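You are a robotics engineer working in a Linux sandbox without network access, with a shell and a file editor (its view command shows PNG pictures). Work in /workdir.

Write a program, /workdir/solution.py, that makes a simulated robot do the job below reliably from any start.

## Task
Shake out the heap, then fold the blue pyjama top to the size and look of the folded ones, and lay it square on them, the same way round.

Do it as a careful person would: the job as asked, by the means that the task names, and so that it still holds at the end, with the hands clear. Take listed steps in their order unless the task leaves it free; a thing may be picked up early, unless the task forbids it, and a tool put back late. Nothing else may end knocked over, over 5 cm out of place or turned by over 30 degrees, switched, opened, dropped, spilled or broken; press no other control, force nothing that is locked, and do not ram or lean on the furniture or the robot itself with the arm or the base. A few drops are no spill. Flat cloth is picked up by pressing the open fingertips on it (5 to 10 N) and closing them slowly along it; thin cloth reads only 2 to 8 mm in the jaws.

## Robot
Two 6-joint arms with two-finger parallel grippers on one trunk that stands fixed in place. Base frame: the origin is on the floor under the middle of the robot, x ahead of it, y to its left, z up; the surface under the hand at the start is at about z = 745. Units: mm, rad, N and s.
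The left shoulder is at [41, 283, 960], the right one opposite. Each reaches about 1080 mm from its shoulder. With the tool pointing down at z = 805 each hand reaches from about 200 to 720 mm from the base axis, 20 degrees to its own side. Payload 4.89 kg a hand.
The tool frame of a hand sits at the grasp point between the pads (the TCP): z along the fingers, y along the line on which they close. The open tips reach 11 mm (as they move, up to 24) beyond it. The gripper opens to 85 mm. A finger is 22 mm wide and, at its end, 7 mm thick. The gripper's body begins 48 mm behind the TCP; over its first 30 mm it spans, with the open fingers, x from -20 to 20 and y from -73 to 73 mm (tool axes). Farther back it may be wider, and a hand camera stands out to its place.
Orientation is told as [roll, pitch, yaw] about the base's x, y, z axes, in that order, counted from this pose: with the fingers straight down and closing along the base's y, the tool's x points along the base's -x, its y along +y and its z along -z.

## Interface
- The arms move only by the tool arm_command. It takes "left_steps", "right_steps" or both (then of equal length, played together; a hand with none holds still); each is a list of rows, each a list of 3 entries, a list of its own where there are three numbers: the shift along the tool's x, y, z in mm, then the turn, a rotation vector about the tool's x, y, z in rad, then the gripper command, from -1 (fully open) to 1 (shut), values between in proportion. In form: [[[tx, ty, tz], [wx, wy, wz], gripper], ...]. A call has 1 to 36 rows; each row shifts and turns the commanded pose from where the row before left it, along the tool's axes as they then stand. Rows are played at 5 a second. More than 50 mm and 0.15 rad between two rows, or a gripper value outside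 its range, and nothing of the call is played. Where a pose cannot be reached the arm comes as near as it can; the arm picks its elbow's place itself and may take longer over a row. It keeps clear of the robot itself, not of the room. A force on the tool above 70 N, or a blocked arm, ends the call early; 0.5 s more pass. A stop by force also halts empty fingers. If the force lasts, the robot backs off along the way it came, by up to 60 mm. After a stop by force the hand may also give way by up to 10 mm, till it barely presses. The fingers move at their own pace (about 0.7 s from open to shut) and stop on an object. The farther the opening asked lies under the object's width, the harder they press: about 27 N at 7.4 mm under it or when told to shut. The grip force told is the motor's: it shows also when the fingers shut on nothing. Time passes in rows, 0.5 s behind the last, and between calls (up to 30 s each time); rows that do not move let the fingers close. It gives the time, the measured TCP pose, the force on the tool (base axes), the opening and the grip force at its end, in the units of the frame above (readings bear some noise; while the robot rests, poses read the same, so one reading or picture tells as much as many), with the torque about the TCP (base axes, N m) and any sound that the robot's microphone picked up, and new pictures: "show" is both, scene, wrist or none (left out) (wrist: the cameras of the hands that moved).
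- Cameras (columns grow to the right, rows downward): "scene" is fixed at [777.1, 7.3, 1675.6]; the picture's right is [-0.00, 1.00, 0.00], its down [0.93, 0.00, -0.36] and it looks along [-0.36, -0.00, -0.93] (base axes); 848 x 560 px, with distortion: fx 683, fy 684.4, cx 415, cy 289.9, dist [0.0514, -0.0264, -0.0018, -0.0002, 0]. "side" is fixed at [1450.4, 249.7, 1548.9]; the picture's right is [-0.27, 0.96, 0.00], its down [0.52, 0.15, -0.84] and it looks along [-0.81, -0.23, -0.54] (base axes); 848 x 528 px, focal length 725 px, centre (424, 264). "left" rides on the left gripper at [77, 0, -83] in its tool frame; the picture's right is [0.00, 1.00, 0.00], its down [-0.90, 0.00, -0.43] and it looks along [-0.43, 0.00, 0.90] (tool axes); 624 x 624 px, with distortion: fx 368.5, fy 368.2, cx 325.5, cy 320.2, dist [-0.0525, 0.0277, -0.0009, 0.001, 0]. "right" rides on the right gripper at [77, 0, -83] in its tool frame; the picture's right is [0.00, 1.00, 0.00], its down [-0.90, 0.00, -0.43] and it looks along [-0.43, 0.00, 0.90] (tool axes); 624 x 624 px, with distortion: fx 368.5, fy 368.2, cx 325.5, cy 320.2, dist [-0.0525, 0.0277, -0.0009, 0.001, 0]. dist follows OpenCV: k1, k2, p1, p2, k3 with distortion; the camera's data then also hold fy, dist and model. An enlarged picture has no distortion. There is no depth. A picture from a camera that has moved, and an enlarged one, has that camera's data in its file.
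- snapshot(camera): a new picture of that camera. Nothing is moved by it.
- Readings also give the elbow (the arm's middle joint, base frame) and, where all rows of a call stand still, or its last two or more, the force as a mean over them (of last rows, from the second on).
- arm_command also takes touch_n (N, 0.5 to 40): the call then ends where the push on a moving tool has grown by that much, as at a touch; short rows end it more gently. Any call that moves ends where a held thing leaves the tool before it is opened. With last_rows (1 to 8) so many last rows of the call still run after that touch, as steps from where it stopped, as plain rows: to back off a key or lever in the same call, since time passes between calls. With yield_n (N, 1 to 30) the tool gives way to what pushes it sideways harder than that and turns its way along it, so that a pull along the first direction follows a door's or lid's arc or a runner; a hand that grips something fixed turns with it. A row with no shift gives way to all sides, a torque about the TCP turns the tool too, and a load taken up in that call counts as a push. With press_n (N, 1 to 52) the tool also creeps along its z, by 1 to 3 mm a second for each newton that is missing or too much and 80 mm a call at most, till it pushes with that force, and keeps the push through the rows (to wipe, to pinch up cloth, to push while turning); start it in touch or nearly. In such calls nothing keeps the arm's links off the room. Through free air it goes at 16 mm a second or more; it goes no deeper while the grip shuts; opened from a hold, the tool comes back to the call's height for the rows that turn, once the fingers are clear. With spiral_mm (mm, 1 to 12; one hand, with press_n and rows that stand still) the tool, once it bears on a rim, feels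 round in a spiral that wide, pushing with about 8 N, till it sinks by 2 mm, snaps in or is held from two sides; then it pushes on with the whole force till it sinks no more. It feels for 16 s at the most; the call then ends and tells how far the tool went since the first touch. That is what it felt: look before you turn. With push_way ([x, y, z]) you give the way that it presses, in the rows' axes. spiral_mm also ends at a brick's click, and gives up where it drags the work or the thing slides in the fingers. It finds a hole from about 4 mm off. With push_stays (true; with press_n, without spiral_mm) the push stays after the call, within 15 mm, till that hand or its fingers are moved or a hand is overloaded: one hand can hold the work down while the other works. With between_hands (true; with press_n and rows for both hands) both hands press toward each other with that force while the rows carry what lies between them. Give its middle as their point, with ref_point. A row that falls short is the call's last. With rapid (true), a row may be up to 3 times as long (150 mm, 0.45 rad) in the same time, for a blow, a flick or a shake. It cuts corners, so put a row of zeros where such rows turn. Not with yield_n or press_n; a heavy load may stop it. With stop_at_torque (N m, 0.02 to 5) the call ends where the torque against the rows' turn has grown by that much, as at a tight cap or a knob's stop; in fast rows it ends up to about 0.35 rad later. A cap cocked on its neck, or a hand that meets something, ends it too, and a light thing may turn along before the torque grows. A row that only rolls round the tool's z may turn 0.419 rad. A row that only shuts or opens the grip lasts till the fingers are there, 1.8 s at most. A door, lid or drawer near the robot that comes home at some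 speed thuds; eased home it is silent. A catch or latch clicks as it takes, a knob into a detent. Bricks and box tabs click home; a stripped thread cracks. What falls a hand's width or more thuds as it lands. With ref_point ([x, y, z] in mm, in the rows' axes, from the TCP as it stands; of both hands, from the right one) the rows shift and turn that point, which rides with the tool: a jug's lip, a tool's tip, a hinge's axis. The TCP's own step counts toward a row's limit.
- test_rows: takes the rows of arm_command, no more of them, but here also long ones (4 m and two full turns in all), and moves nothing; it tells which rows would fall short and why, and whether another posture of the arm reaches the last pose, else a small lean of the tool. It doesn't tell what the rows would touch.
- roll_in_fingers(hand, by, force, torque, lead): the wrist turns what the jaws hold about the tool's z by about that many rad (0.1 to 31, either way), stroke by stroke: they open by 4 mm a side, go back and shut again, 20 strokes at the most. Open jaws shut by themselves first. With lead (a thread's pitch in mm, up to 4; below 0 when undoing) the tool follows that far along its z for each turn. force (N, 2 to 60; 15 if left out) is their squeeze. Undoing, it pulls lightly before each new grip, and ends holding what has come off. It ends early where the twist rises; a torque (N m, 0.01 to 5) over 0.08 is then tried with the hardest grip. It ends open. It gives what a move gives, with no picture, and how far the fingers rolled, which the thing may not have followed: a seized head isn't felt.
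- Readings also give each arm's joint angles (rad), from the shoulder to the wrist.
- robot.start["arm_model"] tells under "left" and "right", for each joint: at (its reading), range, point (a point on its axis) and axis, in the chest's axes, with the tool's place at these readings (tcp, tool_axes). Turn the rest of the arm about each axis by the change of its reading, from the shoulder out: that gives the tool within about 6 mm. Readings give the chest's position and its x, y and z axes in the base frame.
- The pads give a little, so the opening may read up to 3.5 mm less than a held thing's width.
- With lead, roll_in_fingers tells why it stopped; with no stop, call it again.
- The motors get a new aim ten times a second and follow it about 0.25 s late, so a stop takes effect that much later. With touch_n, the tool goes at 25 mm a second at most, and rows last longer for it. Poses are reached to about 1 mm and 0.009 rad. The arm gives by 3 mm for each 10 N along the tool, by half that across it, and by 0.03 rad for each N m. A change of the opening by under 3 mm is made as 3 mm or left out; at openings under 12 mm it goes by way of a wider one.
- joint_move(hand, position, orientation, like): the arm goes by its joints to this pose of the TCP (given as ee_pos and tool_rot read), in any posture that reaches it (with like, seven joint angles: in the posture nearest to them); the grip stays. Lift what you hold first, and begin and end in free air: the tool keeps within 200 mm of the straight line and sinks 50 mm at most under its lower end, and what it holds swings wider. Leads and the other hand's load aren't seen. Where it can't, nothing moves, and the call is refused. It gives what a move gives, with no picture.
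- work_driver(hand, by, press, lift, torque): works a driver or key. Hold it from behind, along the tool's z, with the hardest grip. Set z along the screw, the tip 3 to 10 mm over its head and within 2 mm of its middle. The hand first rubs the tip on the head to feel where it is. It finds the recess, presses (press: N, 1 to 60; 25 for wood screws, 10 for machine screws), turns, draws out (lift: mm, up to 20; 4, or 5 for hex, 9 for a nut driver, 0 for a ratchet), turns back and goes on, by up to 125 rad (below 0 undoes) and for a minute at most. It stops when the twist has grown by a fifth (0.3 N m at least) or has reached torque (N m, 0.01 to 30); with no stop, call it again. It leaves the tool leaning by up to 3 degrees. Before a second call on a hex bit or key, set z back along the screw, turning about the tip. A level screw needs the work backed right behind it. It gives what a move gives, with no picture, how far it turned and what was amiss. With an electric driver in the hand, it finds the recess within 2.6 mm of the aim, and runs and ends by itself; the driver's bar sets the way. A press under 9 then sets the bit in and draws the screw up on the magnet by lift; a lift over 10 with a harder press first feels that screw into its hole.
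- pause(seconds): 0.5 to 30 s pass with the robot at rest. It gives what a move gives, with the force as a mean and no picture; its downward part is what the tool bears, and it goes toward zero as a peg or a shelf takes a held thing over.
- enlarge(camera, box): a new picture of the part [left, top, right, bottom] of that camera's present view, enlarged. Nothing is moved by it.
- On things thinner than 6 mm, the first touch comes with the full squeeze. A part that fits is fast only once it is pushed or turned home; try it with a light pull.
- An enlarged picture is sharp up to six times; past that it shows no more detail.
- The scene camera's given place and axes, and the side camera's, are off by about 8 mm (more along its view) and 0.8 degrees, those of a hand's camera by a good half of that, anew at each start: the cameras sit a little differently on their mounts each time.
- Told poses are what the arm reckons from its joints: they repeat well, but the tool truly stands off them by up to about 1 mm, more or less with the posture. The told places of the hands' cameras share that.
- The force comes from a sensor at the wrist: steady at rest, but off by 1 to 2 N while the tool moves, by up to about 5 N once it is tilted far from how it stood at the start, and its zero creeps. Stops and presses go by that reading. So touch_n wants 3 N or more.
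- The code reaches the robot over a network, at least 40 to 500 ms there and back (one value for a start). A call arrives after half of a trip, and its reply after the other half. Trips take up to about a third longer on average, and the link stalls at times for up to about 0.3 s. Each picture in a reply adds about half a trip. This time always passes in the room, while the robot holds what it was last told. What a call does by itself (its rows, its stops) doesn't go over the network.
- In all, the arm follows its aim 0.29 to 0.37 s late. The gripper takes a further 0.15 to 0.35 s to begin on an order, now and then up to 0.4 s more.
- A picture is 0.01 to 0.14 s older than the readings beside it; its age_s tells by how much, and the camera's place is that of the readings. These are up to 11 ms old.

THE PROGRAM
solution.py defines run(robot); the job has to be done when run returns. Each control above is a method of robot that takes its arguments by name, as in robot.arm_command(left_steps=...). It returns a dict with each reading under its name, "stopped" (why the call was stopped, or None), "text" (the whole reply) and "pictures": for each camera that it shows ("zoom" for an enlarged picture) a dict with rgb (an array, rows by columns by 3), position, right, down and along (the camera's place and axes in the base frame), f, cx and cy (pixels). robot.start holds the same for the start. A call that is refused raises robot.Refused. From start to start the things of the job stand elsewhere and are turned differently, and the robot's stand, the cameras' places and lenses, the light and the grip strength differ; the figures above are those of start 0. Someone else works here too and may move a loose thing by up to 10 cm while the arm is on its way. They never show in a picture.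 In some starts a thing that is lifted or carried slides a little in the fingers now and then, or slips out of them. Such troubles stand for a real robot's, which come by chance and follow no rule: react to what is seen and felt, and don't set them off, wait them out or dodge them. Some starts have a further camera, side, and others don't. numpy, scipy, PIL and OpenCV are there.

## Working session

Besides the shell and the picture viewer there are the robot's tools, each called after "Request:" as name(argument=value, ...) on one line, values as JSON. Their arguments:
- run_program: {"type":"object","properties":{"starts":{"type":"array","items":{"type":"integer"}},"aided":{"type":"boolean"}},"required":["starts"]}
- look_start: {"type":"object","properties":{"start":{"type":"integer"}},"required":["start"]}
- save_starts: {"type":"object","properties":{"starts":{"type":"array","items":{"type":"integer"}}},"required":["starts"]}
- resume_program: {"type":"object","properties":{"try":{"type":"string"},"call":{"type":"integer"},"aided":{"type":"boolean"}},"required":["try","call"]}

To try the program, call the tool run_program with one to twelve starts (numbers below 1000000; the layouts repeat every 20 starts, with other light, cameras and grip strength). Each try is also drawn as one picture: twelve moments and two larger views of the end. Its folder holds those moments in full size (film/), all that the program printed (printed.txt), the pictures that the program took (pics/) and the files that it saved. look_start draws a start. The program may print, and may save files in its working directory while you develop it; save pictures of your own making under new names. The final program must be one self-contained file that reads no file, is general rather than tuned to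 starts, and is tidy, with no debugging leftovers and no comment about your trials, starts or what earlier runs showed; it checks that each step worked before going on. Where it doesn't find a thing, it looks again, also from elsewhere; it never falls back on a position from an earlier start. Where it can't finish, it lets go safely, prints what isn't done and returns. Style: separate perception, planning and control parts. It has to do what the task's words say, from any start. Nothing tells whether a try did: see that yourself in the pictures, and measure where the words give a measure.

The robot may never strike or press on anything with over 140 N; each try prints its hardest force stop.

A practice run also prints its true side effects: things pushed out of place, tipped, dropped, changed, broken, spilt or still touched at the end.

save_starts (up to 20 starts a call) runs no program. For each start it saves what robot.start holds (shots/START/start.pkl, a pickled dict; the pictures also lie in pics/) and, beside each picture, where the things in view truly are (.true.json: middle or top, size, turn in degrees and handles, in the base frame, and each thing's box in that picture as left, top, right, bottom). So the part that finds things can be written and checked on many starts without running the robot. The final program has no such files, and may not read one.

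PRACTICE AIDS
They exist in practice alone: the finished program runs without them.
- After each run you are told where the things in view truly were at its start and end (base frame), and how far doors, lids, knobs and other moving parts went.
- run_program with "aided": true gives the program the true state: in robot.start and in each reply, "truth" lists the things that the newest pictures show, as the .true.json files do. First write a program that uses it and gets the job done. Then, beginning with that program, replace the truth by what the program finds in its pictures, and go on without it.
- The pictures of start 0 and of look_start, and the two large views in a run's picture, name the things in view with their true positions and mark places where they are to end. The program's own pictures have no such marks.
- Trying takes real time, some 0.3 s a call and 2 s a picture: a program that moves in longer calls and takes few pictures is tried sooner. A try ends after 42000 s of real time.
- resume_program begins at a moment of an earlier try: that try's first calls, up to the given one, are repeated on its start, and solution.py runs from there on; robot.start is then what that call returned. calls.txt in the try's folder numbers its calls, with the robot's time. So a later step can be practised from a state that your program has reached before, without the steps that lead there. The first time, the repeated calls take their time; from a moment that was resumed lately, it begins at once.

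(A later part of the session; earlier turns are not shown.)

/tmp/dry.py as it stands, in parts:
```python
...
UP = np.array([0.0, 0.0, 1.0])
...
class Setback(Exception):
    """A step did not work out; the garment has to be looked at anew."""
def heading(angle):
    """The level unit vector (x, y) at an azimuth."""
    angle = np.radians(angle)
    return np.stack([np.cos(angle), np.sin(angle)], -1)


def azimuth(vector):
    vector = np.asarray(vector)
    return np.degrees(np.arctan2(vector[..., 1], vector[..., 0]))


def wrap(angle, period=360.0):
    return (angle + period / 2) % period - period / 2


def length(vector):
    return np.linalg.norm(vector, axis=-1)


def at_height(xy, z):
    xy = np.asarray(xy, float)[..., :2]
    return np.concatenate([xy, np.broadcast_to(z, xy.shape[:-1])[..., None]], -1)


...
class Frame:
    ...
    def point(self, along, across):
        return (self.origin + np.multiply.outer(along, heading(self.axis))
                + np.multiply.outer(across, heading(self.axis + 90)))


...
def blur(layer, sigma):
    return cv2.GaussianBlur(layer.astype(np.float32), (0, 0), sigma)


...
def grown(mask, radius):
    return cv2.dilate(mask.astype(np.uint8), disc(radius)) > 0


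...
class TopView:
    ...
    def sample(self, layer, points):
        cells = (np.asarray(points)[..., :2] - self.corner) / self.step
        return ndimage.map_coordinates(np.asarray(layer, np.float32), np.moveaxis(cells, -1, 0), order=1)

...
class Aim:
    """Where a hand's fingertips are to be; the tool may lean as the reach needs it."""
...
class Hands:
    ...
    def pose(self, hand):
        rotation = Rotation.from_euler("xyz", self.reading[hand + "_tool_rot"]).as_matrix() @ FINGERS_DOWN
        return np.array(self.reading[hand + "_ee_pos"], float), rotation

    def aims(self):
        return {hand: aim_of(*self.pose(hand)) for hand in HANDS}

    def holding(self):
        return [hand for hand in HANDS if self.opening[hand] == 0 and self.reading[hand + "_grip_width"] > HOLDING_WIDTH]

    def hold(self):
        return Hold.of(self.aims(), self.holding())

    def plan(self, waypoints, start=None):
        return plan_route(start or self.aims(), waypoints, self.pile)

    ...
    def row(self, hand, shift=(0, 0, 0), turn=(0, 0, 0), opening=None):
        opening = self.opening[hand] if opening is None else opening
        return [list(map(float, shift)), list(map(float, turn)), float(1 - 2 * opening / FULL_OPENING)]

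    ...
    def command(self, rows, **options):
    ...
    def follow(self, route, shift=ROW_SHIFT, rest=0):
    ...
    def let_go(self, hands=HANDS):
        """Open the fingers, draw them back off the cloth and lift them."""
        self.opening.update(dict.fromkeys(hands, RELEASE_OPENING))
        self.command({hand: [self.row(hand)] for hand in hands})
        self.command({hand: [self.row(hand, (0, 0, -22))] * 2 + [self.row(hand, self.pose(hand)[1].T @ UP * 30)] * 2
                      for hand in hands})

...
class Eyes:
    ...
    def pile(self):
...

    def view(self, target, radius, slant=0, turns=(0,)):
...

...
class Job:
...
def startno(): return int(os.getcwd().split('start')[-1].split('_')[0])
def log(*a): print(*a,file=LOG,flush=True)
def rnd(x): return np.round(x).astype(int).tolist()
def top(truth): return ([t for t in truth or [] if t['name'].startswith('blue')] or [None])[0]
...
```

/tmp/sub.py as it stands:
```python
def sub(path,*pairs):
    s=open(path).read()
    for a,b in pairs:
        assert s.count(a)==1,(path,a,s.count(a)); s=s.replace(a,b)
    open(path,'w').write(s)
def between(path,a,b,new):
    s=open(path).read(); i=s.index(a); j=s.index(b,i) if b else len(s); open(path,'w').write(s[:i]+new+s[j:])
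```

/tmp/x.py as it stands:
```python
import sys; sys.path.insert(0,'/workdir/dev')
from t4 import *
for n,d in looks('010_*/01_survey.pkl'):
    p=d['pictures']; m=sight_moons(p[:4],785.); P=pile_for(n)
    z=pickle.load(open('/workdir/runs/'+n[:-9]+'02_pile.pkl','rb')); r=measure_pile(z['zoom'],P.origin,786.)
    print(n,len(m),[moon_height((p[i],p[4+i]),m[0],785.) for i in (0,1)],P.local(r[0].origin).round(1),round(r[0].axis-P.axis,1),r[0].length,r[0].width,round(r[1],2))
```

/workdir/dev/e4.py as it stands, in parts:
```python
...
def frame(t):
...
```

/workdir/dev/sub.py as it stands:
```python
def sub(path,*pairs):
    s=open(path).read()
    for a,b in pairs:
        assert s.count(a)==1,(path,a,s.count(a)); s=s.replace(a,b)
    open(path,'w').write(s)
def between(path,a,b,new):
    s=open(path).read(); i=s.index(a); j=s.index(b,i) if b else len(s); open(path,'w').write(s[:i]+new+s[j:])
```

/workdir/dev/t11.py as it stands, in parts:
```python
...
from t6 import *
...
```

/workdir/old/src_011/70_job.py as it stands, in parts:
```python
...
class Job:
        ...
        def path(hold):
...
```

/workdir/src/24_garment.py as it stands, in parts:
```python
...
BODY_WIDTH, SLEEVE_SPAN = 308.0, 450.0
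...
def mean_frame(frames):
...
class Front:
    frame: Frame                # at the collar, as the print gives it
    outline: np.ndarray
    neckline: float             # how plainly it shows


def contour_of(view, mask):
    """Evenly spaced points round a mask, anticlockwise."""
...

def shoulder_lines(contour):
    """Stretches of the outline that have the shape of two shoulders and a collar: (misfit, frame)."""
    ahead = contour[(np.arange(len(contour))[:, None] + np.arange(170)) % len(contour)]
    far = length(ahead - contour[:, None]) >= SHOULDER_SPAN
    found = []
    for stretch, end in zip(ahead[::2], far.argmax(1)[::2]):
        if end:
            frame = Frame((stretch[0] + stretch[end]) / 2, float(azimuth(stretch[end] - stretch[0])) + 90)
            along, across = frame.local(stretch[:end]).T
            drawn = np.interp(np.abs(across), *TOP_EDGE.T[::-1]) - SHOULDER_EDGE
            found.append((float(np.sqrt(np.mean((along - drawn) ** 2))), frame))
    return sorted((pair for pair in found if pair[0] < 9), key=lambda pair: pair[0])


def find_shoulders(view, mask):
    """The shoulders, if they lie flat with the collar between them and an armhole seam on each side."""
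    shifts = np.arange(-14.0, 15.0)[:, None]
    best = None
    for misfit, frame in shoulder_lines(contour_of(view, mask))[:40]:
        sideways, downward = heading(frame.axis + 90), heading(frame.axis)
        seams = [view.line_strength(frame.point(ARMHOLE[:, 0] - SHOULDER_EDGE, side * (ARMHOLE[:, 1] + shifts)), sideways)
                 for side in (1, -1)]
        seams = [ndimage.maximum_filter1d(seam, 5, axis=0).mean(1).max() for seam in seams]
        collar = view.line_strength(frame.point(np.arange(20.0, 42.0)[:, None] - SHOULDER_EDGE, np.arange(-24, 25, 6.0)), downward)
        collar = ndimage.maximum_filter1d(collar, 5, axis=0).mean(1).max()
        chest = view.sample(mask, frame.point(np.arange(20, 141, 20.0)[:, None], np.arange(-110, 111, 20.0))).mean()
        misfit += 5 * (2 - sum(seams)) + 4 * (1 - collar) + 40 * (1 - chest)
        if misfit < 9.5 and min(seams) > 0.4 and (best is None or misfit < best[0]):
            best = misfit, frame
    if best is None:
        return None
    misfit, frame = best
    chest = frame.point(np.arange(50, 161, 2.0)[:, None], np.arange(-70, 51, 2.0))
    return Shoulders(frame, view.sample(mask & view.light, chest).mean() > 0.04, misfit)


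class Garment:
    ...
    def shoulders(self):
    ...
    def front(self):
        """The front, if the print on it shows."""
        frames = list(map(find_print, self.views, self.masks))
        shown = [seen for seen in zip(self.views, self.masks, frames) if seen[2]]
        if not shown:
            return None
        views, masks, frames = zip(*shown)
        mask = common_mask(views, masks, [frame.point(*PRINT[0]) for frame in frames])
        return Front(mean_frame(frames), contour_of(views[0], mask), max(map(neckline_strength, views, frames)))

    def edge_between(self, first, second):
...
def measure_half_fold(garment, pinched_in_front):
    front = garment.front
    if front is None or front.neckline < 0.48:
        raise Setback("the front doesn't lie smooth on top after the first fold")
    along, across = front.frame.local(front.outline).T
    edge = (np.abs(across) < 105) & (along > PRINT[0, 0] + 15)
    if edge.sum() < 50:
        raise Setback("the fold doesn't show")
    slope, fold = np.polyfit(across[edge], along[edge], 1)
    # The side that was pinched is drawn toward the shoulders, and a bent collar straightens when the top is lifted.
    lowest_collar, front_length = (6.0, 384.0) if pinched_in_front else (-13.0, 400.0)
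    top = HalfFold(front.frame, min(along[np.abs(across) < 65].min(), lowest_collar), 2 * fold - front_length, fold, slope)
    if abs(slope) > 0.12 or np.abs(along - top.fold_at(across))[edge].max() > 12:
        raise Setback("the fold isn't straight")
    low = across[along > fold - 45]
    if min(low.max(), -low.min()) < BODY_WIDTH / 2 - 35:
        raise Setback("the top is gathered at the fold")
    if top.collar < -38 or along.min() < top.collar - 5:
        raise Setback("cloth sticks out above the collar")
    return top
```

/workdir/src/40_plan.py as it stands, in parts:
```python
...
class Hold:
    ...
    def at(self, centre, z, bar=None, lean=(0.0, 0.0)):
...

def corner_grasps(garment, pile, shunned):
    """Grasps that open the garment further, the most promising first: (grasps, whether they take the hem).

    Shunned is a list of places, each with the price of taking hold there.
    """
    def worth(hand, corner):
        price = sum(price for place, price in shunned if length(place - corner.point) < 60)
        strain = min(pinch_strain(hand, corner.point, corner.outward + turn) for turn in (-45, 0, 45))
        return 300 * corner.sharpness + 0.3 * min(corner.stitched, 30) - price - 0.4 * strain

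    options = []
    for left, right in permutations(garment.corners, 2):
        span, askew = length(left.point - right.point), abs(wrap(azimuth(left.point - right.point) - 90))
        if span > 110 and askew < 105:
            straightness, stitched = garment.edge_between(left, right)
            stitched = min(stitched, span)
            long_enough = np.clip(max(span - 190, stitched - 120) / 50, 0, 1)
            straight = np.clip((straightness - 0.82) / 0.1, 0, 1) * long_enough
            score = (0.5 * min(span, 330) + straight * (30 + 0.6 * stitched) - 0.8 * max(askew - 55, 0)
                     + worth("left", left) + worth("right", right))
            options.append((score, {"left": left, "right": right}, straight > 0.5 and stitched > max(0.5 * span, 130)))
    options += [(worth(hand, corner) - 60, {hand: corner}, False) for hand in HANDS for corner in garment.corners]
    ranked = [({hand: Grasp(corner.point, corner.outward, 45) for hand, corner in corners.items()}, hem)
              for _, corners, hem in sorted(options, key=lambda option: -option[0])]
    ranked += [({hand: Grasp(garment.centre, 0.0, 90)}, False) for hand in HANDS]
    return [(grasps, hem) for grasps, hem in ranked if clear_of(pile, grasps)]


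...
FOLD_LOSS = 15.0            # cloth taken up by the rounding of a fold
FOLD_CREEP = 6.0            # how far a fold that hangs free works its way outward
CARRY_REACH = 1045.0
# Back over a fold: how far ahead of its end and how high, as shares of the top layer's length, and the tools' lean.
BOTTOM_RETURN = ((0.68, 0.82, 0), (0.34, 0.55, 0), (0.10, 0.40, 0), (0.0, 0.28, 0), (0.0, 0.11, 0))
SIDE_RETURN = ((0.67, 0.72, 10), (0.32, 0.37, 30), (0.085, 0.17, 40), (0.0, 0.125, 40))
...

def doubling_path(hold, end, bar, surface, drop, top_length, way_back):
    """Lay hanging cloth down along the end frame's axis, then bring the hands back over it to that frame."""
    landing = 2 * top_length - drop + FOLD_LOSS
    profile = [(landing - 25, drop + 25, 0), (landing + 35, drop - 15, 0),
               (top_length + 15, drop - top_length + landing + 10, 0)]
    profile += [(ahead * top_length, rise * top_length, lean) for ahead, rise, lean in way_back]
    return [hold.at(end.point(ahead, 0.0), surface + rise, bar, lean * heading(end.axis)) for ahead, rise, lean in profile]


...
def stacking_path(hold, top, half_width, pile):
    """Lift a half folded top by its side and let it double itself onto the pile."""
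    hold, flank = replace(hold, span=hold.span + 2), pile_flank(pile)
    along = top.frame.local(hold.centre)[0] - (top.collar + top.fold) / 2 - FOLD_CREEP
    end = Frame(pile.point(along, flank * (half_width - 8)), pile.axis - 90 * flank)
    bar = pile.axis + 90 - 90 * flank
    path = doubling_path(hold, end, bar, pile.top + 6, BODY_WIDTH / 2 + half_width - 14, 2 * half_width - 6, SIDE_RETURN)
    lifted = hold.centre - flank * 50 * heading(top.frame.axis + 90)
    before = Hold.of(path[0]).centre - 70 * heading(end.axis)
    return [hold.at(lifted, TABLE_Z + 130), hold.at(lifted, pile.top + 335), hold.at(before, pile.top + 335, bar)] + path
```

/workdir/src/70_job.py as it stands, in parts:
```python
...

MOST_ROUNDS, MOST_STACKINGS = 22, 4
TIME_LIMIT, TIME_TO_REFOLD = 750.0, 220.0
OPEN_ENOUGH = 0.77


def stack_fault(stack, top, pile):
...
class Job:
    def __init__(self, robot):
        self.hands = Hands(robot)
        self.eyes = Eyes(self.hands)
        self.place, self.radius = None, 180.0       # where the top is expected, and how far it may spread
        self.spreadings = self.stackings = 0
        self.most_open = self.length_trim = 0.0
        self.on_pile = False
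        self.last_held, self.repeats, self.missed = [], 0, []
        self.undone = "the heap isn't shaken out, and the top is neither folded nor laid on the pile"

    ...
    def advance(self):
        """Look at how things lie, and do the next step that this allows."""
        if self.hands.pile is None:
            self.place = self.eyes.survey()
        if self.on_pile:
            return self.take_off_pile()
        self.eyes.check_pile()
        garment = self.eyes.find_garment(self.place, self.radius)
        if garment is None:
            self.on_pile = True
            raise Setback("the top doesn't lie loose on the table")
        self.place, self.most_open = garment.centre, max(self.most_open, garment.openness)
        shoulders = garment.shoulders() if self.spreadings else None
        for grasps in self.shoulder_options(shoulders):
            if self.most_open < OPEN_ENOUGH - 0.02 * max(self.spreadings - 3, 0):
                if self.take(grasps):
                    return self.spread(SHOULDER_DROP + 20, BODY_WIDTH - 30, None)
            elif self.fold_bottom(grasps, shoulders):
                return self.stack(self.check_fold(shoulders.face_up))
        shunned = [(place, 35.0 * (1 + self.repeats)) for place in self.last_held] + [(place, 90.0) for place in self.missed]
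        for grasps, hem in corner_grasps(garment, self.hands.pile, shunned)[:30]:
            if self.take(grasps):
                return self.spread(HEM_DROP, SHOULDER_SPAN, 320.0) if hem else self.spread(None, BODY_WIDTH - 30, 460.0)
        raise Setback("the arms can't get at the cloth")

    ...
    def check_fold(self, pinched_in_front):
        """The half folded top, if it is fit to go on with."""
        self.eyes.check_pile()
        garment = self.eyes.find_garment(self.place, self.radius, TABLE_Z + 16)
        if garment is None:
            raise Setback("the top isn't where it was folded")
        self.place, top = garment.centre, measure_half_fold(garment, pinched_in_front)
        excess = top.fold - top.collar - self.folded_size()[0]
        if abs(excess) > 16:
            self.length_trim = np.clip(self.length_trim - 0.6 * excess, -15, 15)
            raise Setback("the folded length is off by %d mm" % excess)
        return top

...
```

```bash
cd /workdir; cat > /tmp/e.py <<'EOF'
import sys; sys.path.insert(0,'dev')
from sub import *
sub('src/24_garment.py',
('''    neckline: float             # how plainly it shows
''','''    neckline: float             # how plainly it shows
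    wrinkles: float             # how uneven the shade on the chest is
'''),
('''def shoulder_lines(contour):''','''def wrinkle_depth(view, frame):
    """The relative ups and downs of the light on the blue of the chest, over a few millimetres."""
    plain = ~grown(~view.blue, 6)
    fine, coarse = (blur(view.shade * plain, sigma) / np.maximum(blur(plain, sigma), 1e-3) for sigma in (1.5, 5.0))
    chest = frame.point(np.arange(88.0, 181.0, 2)[:, None], np.arange(-74.0, 75.0, 2))
    weights = (view.sample(plain, chest) > 0.9) + 1e-6
    return float(np.sqrt(np.average(view.sample(fine - coarse, chest) ** 2, weights=weights)))


def shoulder_lines(contour):'''),
('''        return Front(mean_frame(frames), contour_of(views[0], mask), max(map(neckline_strength, views, frames)))
''','''        return Front(mean_frame(frames), contour_of(views[0], mask), max(map(neckline_strength, views, frames)),
                     np.mean(list(map(wrinkle_depth, views, frames))))
'''),
("if misfit < 9.5 and min","if misfit < 9.0 and min"),
("(6.0, 384.0) if pinched","(0.0, 384.0) if pinched"),
("along.min() < top.collar - 5","along.min() < top.collar - 10"),
)
sub('src/40_plan.py',
('''def corner_grasps(garment, pile, shunned):''','''def corner_grasps(garment, shoulders, pile, shunned):'''),
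('''    Shunned is a list of places, each with the price of taking hold there.
''','''    Shunned is a list of places, each with the price of taking hold there.
    If the shoulders show, corners that are level with each other are preferred.
'''),
('''        span, askew = length(left.point - right.point), abs(wrap(azimuth(left.point - right.point) - 90))
''','''        span, bar = length(left.point - right.point), azimuth(left.point - right.point)
        askew = abs(wrap(bar - 90))
'''),
('''            score = (0.5 * min(span, 330) + straight * (30 + 0.6 * stitched) - 0.8 * max(askew - 55, 0)
''','''            level = shoulders is not None and span > 200 and abs(wrap(bar - shoulders.frame.axis - 90, 180)) < 25
            score = (0.5 * min(span, 330) + straight * (30 + 0.6 * stitched) + 90 * level - 0.8 * max(askew - 55, 0)
'''),
('''def doubling_path(hold, end, bar, surface, drop, top_length, way_back):
    """Lay hanging cloth down along the end frame's axis, then bring the hands back over it to that frame."""
    landing = 2 * top_length - drop + FOLD_LOSS
    profile = [(landing - 25, drop + 25, 0), (landing + 35, drop - 15, 0),
               (top_length + 15, drop - top_length + landing + 10, 0)]
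    profile += [(ahead * top_length, rise * top_length, lean) for ahead, rise, lean in way_back]
    return [hold.at(end.point(ahead, 0.0), surface + rise, bar, lean * heading(end.axis)) for ahead, rise, lean in profile]
''','''def doubling_path(hold, end, bar, surface, drop, top_length, way_back, skew=0.0):
    """Lay hanging cloth down along the end frame's axis, then bring the hands back over it to that frame.

    The bar is turned by the skew while the lower layer is laid.
    """
    landing = 2 * top_length - drop + FOLD_LOSS
    down = [(landing - 25, drop + 25), (landing + 35, drop - 15), (top_length + 15, drop - top_length + landing + 10)]
    return ([hold.at(end.point(ahead, 0.0), surface + rise, bar + skew) for ahead, rise in down]
            + [hold.at(end.point(ahead * top_length, 0.0), surface + rise * top_length, bar, lean * heading(end.axis))
               for ahead, rise, lean in way_back])
'''),
('''    path = doubling_path(hold, end, bar, pile.top + 6, BODY_WIDTH / 2 + half_width - 14, 2 * half_width - 6, SIDE_RETURN)
''','''    path = doubling_path(hold, end, bar, pile.top + 6, BODY_WIDTH / 2 + half_width - 14, 2 * half_width - 4, SIDE_RETURN,
                         -flank * THICK_END_SKEW)
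'''),
('''CARRY_REACH = 1045.0
''','''THICK_END_SKEW = 2.0        # the end that is folded already takes up more cloth in the next fold
CARRY_REACH = 1045.0
'''),
)
sub('src/70_job.py',
("MOST_ROUNDS, MOST_STACKINGS = 22, 4","MOST_ROUNDS, MOST_STACKINGS = 28, 4"),
("750.0, 220.0","1000.0, 260.0"),
("OPEN_ENOUGH = 0.77\n","OPEN_ENOUGH = 0.77\nSMOOTH_ENOUGH = 0.021\n"),
("corner_grasps(garment, self.hands.pile, shunned)","corner_grasps(garment, shoulders, self.hands.pile, shunned)"),
("        self.spreadings = self.stackings = 0\n","        self.spreadings = self.smoothings = self.stackings = 0\n"),
('''        excess = top.fold''','''        if garment.front.wrinkles > SMOOTH_ENOUGH * (1 + 0.5 * self.smoothings):
            self.smoothings += 1
            raise Setback("the front is wrinkled")
        excess = top.fold'''),
)
EOF
python3 /tmp/e.py; cat dev/dry.py; sed -n 1,200p dev/fake.py | head -120; grep -n corner_grasps dev/*.py
```

```text
def _cf(s,f):
    s.eyes.check_pile(); g=s.eyes.find_garment(s.place,s.radius,TABLE_Z+16); top=measure_half_fold(g,f); return replace(top,fold=top.collar+(205,237)[startno()//40%2])
Job.check_fold=_cf
def stack_fault(*a): return None
MOST_ROUNDS=5
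"kinematic stand-in for the robot that draws flat textures: catches program and planning errors"
import sys,os,pickle,json,time,glob,cv2,numpy as np
sys.path.insert(0,'/workdir/dev'); from data import *
S=load_src(); globals().update({k:S[k] for k in 'TopView Frame Box heading azimuth pieces at_height length wrap Posture Rotation FINGERS_DOWN HANDS find_print find_shoulders grown'.split()})
def cut(pic,c,z,frame_of,r=330):
    v=TopView(pic,c,r,z); m=min(pieces(S['opened'](v.cloth(),3),6000),key=lambda p:length(v.middle(p)-c)); f=frame_of(v,m)
    g=f.point(np.arange(-450,450.)[:,None],np.arange(-450,450.)); rgb=v.redraw(np.asarray(pic['rgb'],'f4')); w=np.median(rgb[v.seen&~grown(m,20)&grown(m,40)],0)
    return np.dstack([v.sample(rgb[...,i]/w[i]*200,g) for i in range(3)]+[v.sample(m,g)]).astype('f4')
def textures():
    if os.path.exists('/tmp/tex.pkl'): return pickle.load(open('/tmp/tex.pkl','rb'))
    T={}; L=lambda n:pickle.load(open('/workdir/runs/009_start%s.pkl'%n,'rb'))
    d=L('10/a_sleeves'); t=blue(d['truth']); oc=np.array(t['own_corners'])[:,:2]; c=np.array(t['centre'][:2])
    T['sleeves']=cut(d['zoom']['right'],c,751,lambda v,m:Frame(oc[:2].mean(0),azimuth(oc[0]-oc[1])-90))
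    d=L('2/b_hem'); T['flat']=cut(d['zoom']['right'],np.array(blue(d['truth'])['centre'][:2]),751,lambda v,m:find_shoulders(v,m).frame)
    x=T['flat'][:,::-1].copy(); y=grown(x[...,0]>x[...,2]-5,3)&~grown(x[...,3]<.5,8); x[y,:3]=np.median(x[x[...,3]>.9],0)[:3]; T['back']=x
    d=L('10/d_half'); T['half']=cut(d['zoom']['right'],np.array(blue(d['truth'])['centre'][:2]),759,find_print)
    d=L('10/h_end'); T['packet']=cut(d['zoom']['right'],np.array(blue(d['truth'])['centre'][:2]),800,find_print)
    s=pickle.load(open('/workdir/runs/003_start10/s1.pkl','rb')); s['truth']=json.load(open('/workdir/shots/10/pics/000_scene.true.json'))['things']; x=max([t for t in s['truth'] if 'yaw' in t],key=lambda t:t['centre'][2]); c=np.array(x['centre'][:2])
    T['pile']=cut(s['pictures']['right'],c,786,lambda v,m:Frame(c,x['yaw']-90),170); c=np.array(blue(s['truth'])['centre'][:2])
    T['heap']=cut(s['pictures']['right'],c,770,lambda v,m:Frame(c,0.),150)
    pickle.dump(T,open('/tmp/tex.pkl','wb')); return T
TEX=textures()
class Fake:
    class Refused(Exception): pass
    def __init__(s,k):
        s.start=pickle.load(open(f'/workdir/shots/{k%20}/start.pkl','rb')); tr=json.load(open(f'/workdir/shots/{k%20}/pics/000_scene.true.json'))['things']
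        x=max([t for t in tr if 'yaw' in t],key=lambda t:t['centre'][2]); s.pile=Box(np.array(x['centre'][:2]),x['yaw']-90,229,189,786.)
        s.cloth=('heap',Frame(np.array(blue(tr)['centre'][:2]),0.),770); s.st=dict(s.start); s.n=0; s.track=[]; s.good=1 if k//20%2==0 else -1; s.cpu=0; s.k=k
    def arm_command(s,left_steps=None,right_steps=None,rapid=False,**k):
        s.st=dict(s.st); s.n+=1; was=s.st['left_grip_width']; P={}; s.st['stopped']=None
        if left_steps and right_steps: assert len(left_steps)==len(right_steps)
        for h,rows in(('left',left_steps),('right',right_steps)):
            if not rows: continue
            assert 1<=len(rows)<=36; json.dumps(rows)
            p=np.array(s.st[h+'_ee_pos']); R=Rotation.from_euler('xyz',s.st[h+'_tool_rot']).as_matrix()@FINGERS_DOWN; P[h]=[]
            if k.get('touch_n')==3 and left_steps and right_steps:
                span=length(np.array(s.sp)); rows=rows[:max(1,int(((380 if s.cloth[0]=='heap' else 285)-span)/10))]
            for t,w,gr in rows:
                f=3 if rapid else 1
                assert np.linalg.norm(t)<=50*f and np.linalg.norm(w)<=.15*f and -1<=gr<=1,(t,w,gr)
                p=p+R@t; R=R@Rotation.from_rotvec(w).as_matrix(); P[h].append(p+22*R[:,2])
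                if Posture(h,p,R).stretch>814: print('   !! reach',h,p.round())
                if s.pile.distance(P[h][-1])<0 and P[h][-1][2]<786:
                    if 'touch_n' in k: break
                    print('   !! pile hit',h,p.round())
            if 'press_n' in k: p[2]=772 if s.pile.distance(p)>0 else 815
            s.st[h+'_ee_pos']=p.round(1).tolist(); s.st[h+'_tool_rot']=Rotation.from_matrix(R@FINGERS_DOWN).as_euler('xyz').tolist()
            s.st[h+'_grip_width']=max(3.,(1-gr)*42.5); s.st[h+'_finger_force']=30; s.st[h+'_ft_force']=[0,0,7. if 'press_n' in k else 0]
        s.sp=np.array(s.st['left_ee_pos'])-s.st['right_ee_pos']
        if len(P)==2 and was<4: s.track+=list(zip(P['left'],P['right']))
        if was<4 and s.st['left_grip_width']>20 and len(s.track)>12:
            L,R=s.track[-1]; c=((L+R)/2)[:2]; bar=azimuth(L-R); kind=s.cloth[0]
            def side(z): m=[((a+b)/2)[:2] for a,b in s.track if a[2]>z][-1]; return 1 if (m-c)@heading(bar+90)>0 else -1
            back=bar+90*side(745+(150 if kind!='half' else 170))
            if kind in('heap','packet'): s.cloth=('sleeves',Frame(c+290*heading(back),back+180),751)
            elif kind=='sleeves': s.cloth=('flat' if (abs(wrap(bar-(back+180)-90))<90)==(s.good>0) else 'back',Frame(c+348*heading(back),back+180),751)
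            elif kind in('flat','back'):
                if (abs(wrap(bar-back-90))<90)!=(s.good>0): print('   !! face down',)
                s.cloth=('half',Frame(c-55*heading(back),back),759)
            else: s.cloth=('packet',Frame(c-148*heading(back+90)+84*heading(back),back+90),800)
            s.track=[]; print('   ',s.cloth[0],s.cloth[1].origin.round(),round(wrap(s.cloth[1].axis)),'bar',round(bar),end=';')
        s.st['time_s']=round(s.st['time_s']+.2*len(left_steps or right_steps)+.75,1)
        return s.st
    def render(s,h,box=None):
        t0=time.process_time()
        p=np.array(s.st[h+'_ee_pos']); R=Rotation.from_euler('xyz',s.st[h+'_tool_rot']).as_matrix()@FINGERS_DOWN
        c=dict(position=(p+R@[77,0,-83]).tolist(),right=R[:,1].tolist(),down=(R@[-.903,0,-.43]).tolist(),along=(R@[-.43,0,.903]).tolist(),f=368.,cx=325.,cy=320.)
        if box: z=624/(box[2]-box[0]); assert min(box)>=0 and max(box)<=624 and all(type(b) is int for b in box); c.update(f=368*z,cx=(325-box[0])*z,cy=(320-box[1])*z)
        v,u=np.indices((624,624)); d=np.array(c['along'])+((u-c['cx'])/c['f'])[...,None]*c['right']+((v-c['cy'])/c['f'])[...,None]*c['down']
        hit=lambda z:(np.array(c['position'])+d*((z-c['position'][2])/np.minimum(d[...,2:],-1e-3)))[...,:2]
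        q=hit(745); im=np.where((Box(np.array([1000.,-130]),45.,800,1150).distance(q)<0)[...,None],200.,np.array([120.,100,80]))
        for name,f,z in sorted([s.cloth,('pile',s.pile,786)],key=lambda x:x[2]):
            l=(f.local(hit(z))/(1.065 if name=='pile' else [.965,1] if name=='half' and s.good<0 else .96 if name=='packet' else 1)+450).astype('f4'); t=cv2.remap(TEX[name],l[...,1],l[...,0],cv2.INTER_LINEAR); im=im*(1-t[...,3:])+t[...,:3]*t[...,3:]
        s.cpu+=time.process_time()-t0
        c['position']=(np.array(c['position'])-np.array([4,-6] if h=='left' else [-3,-5])@np.array([c['right'],c['down']])).tolist()
        return dict(c,rgb=im.clip(0,255).astype('u1'))
    def snapshot(s,camera): return dict(s.st,pictures={camera:s.render(camera)})
    def enlarge(s,camera,box): return {'pictures':{'zoom':s.render(camera,box)}}
if __name__=='__main__':
    cv2.setNumThreads(1)
    for k in map(int,sys.argv[2:]):
        os.makedirs(f'/tmp/f_start{k}',exist_ok=True); os.chdir(f'/tmp/f_start{k}'); os.system('rm -f log.txt *.pkl'); t=time.process_time()
        g={'__name__':'__main__'}; exec(compile(open(sys.argv[1]).read(),sys.argv[1],'exec'),g)
        r=Fake(k); g['run'](r); print('== end',k,r.st['time_s'],r.n,'cpu',round(time.process_time()-t-r.cpu,1),flush=True)
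dev/t11.py:13:    for gr,hem in corner_grasps(g,P,[])[:3]:
dev/t6.py:11:    opts=corner_grasps(g,P,[])
```

```bash
cd /workdir; sed -i 's/THICK_END_SKEW = 2.0 /THICK_END_SKEW = 3.0 /' src/40_plan.py; sed -i 's/corner_grasps(g,P,\[\])/corner_grasps(g,g.shoulders(),P,[])/' dev/t6.py dev/t11.py
cat > dev/p5.py <<'EOF'
ORDER=[221,222,224,226,230,232,233,234,236,241,242,244]
V=ORDER.index(startno())%4+1 if startno() in ORDER else startno()%4+1
log('VARIANT',V)
if V in (1,3): BOTTOM_RETURN=((0.68,0.82,0),(0.34,0.55,15),(0.10,0.40,30),(0.0,0.28,38),(0.0,0.11,38))
_bfp=bottom_fold_path
def bottom_fold_path(hold,top,facing,lifting_place):
    STATE['axis']=top.frame.axis
    return _bfp(hold,top,facing,lifting_place)
_rel=Job.release
def release(s,place,radius):
    if radius!=210. or V==1: return _rel(s,place,radius)
    H=s.hands; holding,aims=H.holding(),H.aims()
    s.place,s.radius=place,radius; s.last_held,s.missed=[aims[h].point[:2] for h in holding],[]
    wide=V==4
    H.opening.update(dict.fromkeys(holding,60. if wide else 30.))
    H.command({h:[H.row(h)] for h in holding})
    back=at_height(-heading(STATE['axis']),0.)
    steps=([-8*UP]+[19*back]*4 if wide else [-3*UP]+[17*back]*3)+[10*back+25*UP]+[40*UP]*2
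    H.command({h:[H.row(h,H.pose(h)[1].T@x) for x in steps] for h in holding})
Job.release=release
_adv=Job.advance
def advance(s):
    if s.hands.reading['time_s']>205 or s.stackings: raise StopIteration
    _adv(s)
Job.advance=advance
EOF
cat dev/p5.py dev/dry.py > /tmp/x.py; bash dev/mk.sh /tmp/x.py; timeout 550 python3 dev/fake.py /workdir/solution.py 221 222 224 226 230 232
```

```text
    sleeves [739. 262.] -25 bar 65;    back [726. 314.] -45 bar 45;   !! reach right [877. -27. 895.]
    half [892.  95.] 125 bar 35;    packet [ 494. -127.] 36 bar 36;The top lies folded on the pile.
== end 221 139.2 56 cpu 6.0
    sleeves [769.  36.] -5 bar 85;    back [ 716. -210.] 15 bar 105;    half [952.   1.] 160 bar 70;   !! reach left [969. 118. 783.]
   !! reach left [985. 112. 783.]
   !! reach left [995. 109. 808.]
   !! reach left [995. 109. 848.]
   !! reach left [995. 109. 888.]
   !! reach right [ 918. -110.  888.]
   !! reach left [963. 109. 904.]
    packet [489. -86.] 55 bar 55;The top lies folded on the pile.
== end 222 139.2 57 cpu 5.9
    sleeves [728. 207.] -15 bar 75;    back [716. 210.] -15 bar 75;    half [839. 121.] 135 bar 45;   !! reach left [898. 222. 781.]
   !! reach left [910. 210. 781.]
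   !! reach left [922. 198. 781.]
   !! reach left [929. 191. 806.]
   !! reach left [929. 191. 846.]
   !! reach left [929. 191. 886.]
   !! reach left [889. 179. 908.]
    packet [ 470. -173.] 45 bar 45;The top lies folded on the pile.
== end 224 139.2 56 cpu 5.7
    sleeves [ 768. -227.] 15 bar 105;    back [ 726. -314.] 45 bar 135;   !! reach left [877.  27. 895.]
    half [972. -59.] 160 bar 70;   !! reach left [973.  65. 778.]
   !! reach left [991.  59. 778.]
   !! reach left [1009.   52.  778.]
   !! reach left [1027.   46.  778.]
   !! reach left [1036.   42.  803.]
   !! reach left [1036.   42.  843.]
   !! reach left [1036.   42.  883.]
   !! reach right [ 952. -175.  778.]
   !! reach right [ 961. -179.  803.]
   !! reach right [ 961. -179.  843.]
   !! reach right [ 961. -179.  883.]
   !! reach left [994.  47. 896.]
    packet [474. -76.] 37 bar 37;The top lies folded on the pile.
== end 226 149.2 60 cpu 6.3
    sleeves [688. -53.] -15 bar 75;    back [716. 190.] -15 bar 75;    half [819.  81.] 135 bar 45;   !! reach left [872. 173. 823.]
   !! reach left [872. 173. 853.]
   !! reach left [872. 173. 883.]
    packet [ 367. -154.] 46 bar 46;The top lies folded on the pile.
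== end 230 138.2 56 cpu 5.8
    sleeves [755. 325.] -45 bar 45;    back [739. 341.] -45 bar 45;    half [992. -39.] 160 bar 70;   !! reach left [1005.   78.  782.]
   !! reach left [1021.   72.  782.]
   !! reach left [1030.   69.  807.]
   !! reach left [1030.   69.  847.]
   !! reach left [1030.   69.  887.]
   !! reach right [ 948. -147.  783.]
   !! reach right [ 958. -150.  808.]
   !! reach right [ 958. -150.  848.]
   !! reach right [ 958. -150.  888.]
   !! reach left [989.  71. 907.]
    packet [ 532. -114.] 53 bar 53;The top lies folded on the pile.
== end 232 143.0 57 cpu 5.9
```

```bash
cd /workdir; python3 - <<'EOF'
import sys; sys.path.insert(0,'dev')
from sub import *
between('dev/p5.py',"    back=at_height","Job.release=release","""    back=at_height(-heading(STATE['axis']),0.)
    steps=[(0,-7),(76,-7),(80,25),(70,90)] if wide else [(5,-2),(52,-2),(58,25),(50,90)]
    path=[{h:Aim(aims[h].point+a*back+z*UP,aims[h].yaw,aims[h].lean*(i==0)) for h in holding} for i,(a,z) in enumerate(steps)]
    route=H.plan(path)
    log('   brush',route and [{h[0]:(rnd(st[h].point),rnd(st[h].lean)) for h in holding} for st in route])
    if route: H.follow(route,shift=20)
    else: H.let_go(holding)
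""")
EOF
cat dev/p5.py dev/dry.py > /tmp/x.py; bash dev/mk.sh /tmp/x.py; timeout 550 python3 dev/fake.py /workdir/solution.py 222 224 226 232 233 234 236; grep -h brush /tmp/f_start2[23]?/log.txt | cut -c1-330
```

```text
    sleeves [769.  36.] -5 bar 85;    back [ 716. -210.] 15 bar 105;    half [952.   1.] 160 bar 70;    packet [490. -85.] 55 bar 55;The top lies folded on the pile.
== end 222 139.8 57 cpu 5.8
    sleeves [728. 207.] -15 bar 75;    back [716. 210.] -15 bar 75;    half [839. 121.] 135 bar 45;    packet [ 471. -173.] 45 bar 45;The top lies folded on the pile.
== end 224 140.2 56 cpu 5.7
    sleeves [ 768. -227.] 15 bar 105;    back [ 726. -314.] 45 bar 135;   !! reach left [877.  27. 895.]
    half [972. -59.] 160 bar 70;    packet [474. -77.] 37 bar 37;The top lies folded on the pile.
== end 226 146.4 58 cpu 5.8
    sleeves [755. 325.] -45 bar 45;    back [739. 341.] -45 bar 45;    half [992. -39.] 160 bar 70;    packet [ 531. -116.] 53 bar 53;The top lies folded on the pile.
== end 232 142.6 57 cpu 5.8
    sleeves [728. 207.] -15 bar 75;    back [696. 210.] -15 bar 75;    half [839. 121.] 135 bar 45;    packet [ 476. -209.] 53 bar 53;The top lies folded on the pile.
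== end 233 140.4 56 cpu 5.9
    sleeves [770.  36.] -5 bar 85;    back [ 716. -191.] 15 bar 105;    half [932.   1.] 160 bar 70;    packet [470. -74.] 54 bar 54;The top lies folded on the pile.
== end 234 139.8 56 cpu 6.0
    sleeves [755. 325.] -45 bar 45;    back [726. 334.] -45 bar 45;   !! reach right [881. -10. 895.]
    half [843. 130.] 115 bar 25;   !! reach left [923. 204. 885.]
    packet [ 524. -134.] 38 bar 38;The top lies folded on the pile.
== end 236 141.4 56 cpu 5.7
   brush [{'l': ([940, 130, 764], [6, 0]), 'r': ([860, -90, 764], [0, 0])}, {'l': ([944, 128, 762], [6, 0]), 'r': ([865, -91, 762], [0, 0])}, {'l': ([989, 112, 762], [18, 0]), 'r': ([909, -107, 762], [0, 0])}, {'l': ([994, 110, 789], [18, -6]), 'r': ([915, -109, 789], [0, 6])}, {'l': ([987, 112, 854], [18, 0]), 'r': ([907, -107,
   brush [{'l': ([882, 242, 764], [-9, 21]), 'r': ([718, 78, 764], [-27, 27])}, {'l': ([886, 239, 762], [-3, 21]), 'r': ([721, 74, 762], [-27, 27])}, {'l': ([919, 206, 762], [0, 6]), 'r': ([754, 41, 762], [-6, 6])}, {'l': ([923, 201, 789], [0, 0]), 'r': ([759, 37, 789], [0, 0])}, {'l': ([918, 207, 854], [0, 0]), 'r': ([753, 42, 
   brush [{'l': ([960, 69, 764], [12, -6]), 'r': ([880, -149, 764], [0, 0])}, {'l': ([960, 69, 757], [12, -6]), 'r': ([880, -149, 757], [0, 0])}, {'l': ([1031, 43, 757], [30, -18]), 'r': ([952, -175, 757], [6, 0])}, {'l': ([1035, 42, 789], [36, -6]), 'r': ([955, -177, 789], [6, 0])}, {'l': ([1026, 45, 854], [30, -12]), 'r': ([94
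   brush [{'l': ([980, 90, 764], [18, 0]), 'r': ([900, -130, 764], [0, 0])}, {'l': ([985, 88, 762], [18, 0]), 'r': ([905, -131, 762], [0, 0])}, {'l': ([1029, 72, 762], [30, -6]), 'r': ([949, -147, 762], [6, 0])}, {'l': ([1034, 70, 789], [30, -12]), 'r': ([955, -149, 789], [6, 6])}, {'l': ([1027, 72, 854], [30, -6]), 'r': ([947, 
   brush [{'l': ([882, 242, 765], [-9, 21]), 'r': ([718, 78, 765], [-27, 27])}, {'l': ([886, 239, 763], [-9, 15]), 'r': ([721, 74, 763], [-27, 27])}, {'l': ([919, 206, 763], [0, 0]), 'r': ([754, 41, 763], [-6, 6])}, {'l': ([923, 201, 790], [0, 0]), 'r': ([759, 37, 790], [0, 0])}, {'l': ([918, 207, 855], [0, 0]), 'r': ([753, 42, 
   brush [{'l': ([920, 130, 764], [0, 0]), 'r': ([840, -90, 764], [0, 0])}, {'l': ([920, 130, 757], [0, 0]), 'r': ([840, -90, 757], [0, 0])}, {'l': ([991, 104, 757], [18, 0]), 'r': ([912, -115, 757], [0, 0])}, {'l': ([995, 102, 789], [18, -6]), 'r': ([915, -117, 789], [0, 0])}, {'l': ([986, 106, 854], [18, -6]), 'r': ([906, -113
```

```bash
cd /workdir; python3 - <<'EOF'
import sys; sys.path.insert(0,'dev')
from sub import *
sub('dev/p5.py',("    log('   brush'","""    for st in (route or [])[1:]:
        for h in holding: st[h].point=st[h].point+UP*(30 if wide else 10)*np.sin(np.radians(max(0,st[h].lean@back[:2])))
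    log('   brush'"""))
EOF
cat dev/p5.py dev/dry.py > /tmp/x.py; bash dev/mk.sh /tmp/x.py; timeout 550 python3 dev/fake.py /workdir/solution.py 226 233; bash dev/mk.sh dev/p5.py; cat dev/p5.py; python3 -m py_compile solution.py && echo compiled
```

```text
    sleeves [ 768. -227.] 15 bar 105;    back [ 726. -314.] 45 bar 135;   !! reach left [877.  27. 895.]
    half [972. -59.] 160 bar 70;    packet [474. -77.] 37 bar 37;The top lies folded on the pile.
== end 226 146.4 58 cpu 9.1
    sleeves [728. 207.] -15 bar 75;    back [696. 210.] -15 bar 75;    half [839. 121.] 135 bar 45;    packet [ 476. -209.] 53 bar 53;The top lies folded on the pile.
== end 233 140.4 56 cpu 9.1
ORDER=[221,222,224,226,230,232,233,234,236,241,242,244]
V=ORDER.index(startno())%4+1 if startno() in ORDER else startno()%4+1
log('VARIANT',V)
if V in (1,3): BOTTOM_RETURN=((0.68,0.82,0),(0.34,0.55,15),(0.10,0.40,30),(0.0,0.28,38),(0.0,0.11,38))
_bfp=bottom_fold_path
def bottom_fold_path(hold,top,facing,lifting_place):
    STATE['axis']=top.frame.axis
    return _bfp(hold,top,facing,lifting_place)
_rel=Job.release
def release(s,place,radius):
    if radius!=210. or V==1: return _rel(s,place,radius)
    H=s.hands; holding,aims=H.holding(),H.aims()
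    s.place,s.radius=place,radius; s.last_held,s.missed=[aims[h].point[:2] for h in holding],[]
    wide=V==4
    H.opening.update(dict.fromkeys(holding,60. if wide else 30.))
    H.command({h:[H.row(h)] for h in holding})
    back=at_height(-heading(STATE['axis']),0.)
    steps=[(0,-7),(76,-7),(80,25),(70,90)] if wide else [(5,-2),(52,-2),(58,25),(50,90)]
    path=[{h:Aim(aims[h].point+a*back+z*UP,aims[h].yaw,aims[h].lean*(i==0)) for h in holding} for i,(a,z) in enumerate(steps)]
    route=H.plan(path)
    for st in (route or [])[1:]:
        for h in holding: st[h].point=st[h].point+UP*(30 if wide else 10)*np.sin(np.radians(max(0,st[h].lean@back[:2])))
    log('   brush',route and [{h[0]:(rnd(st[h].point),rnd(st[h].lean)) for h in holding} for st in route])
    if route: H.follow(route,shift=20)
    else: H.let_go(holding)
Job.release=release
_adv=Job.advance
def advance(s):
    if s.hands.reading['time_s']>205 or s.stackings: raise StopIteration
    _adv(s)
Job.advance=advance
compiled
```

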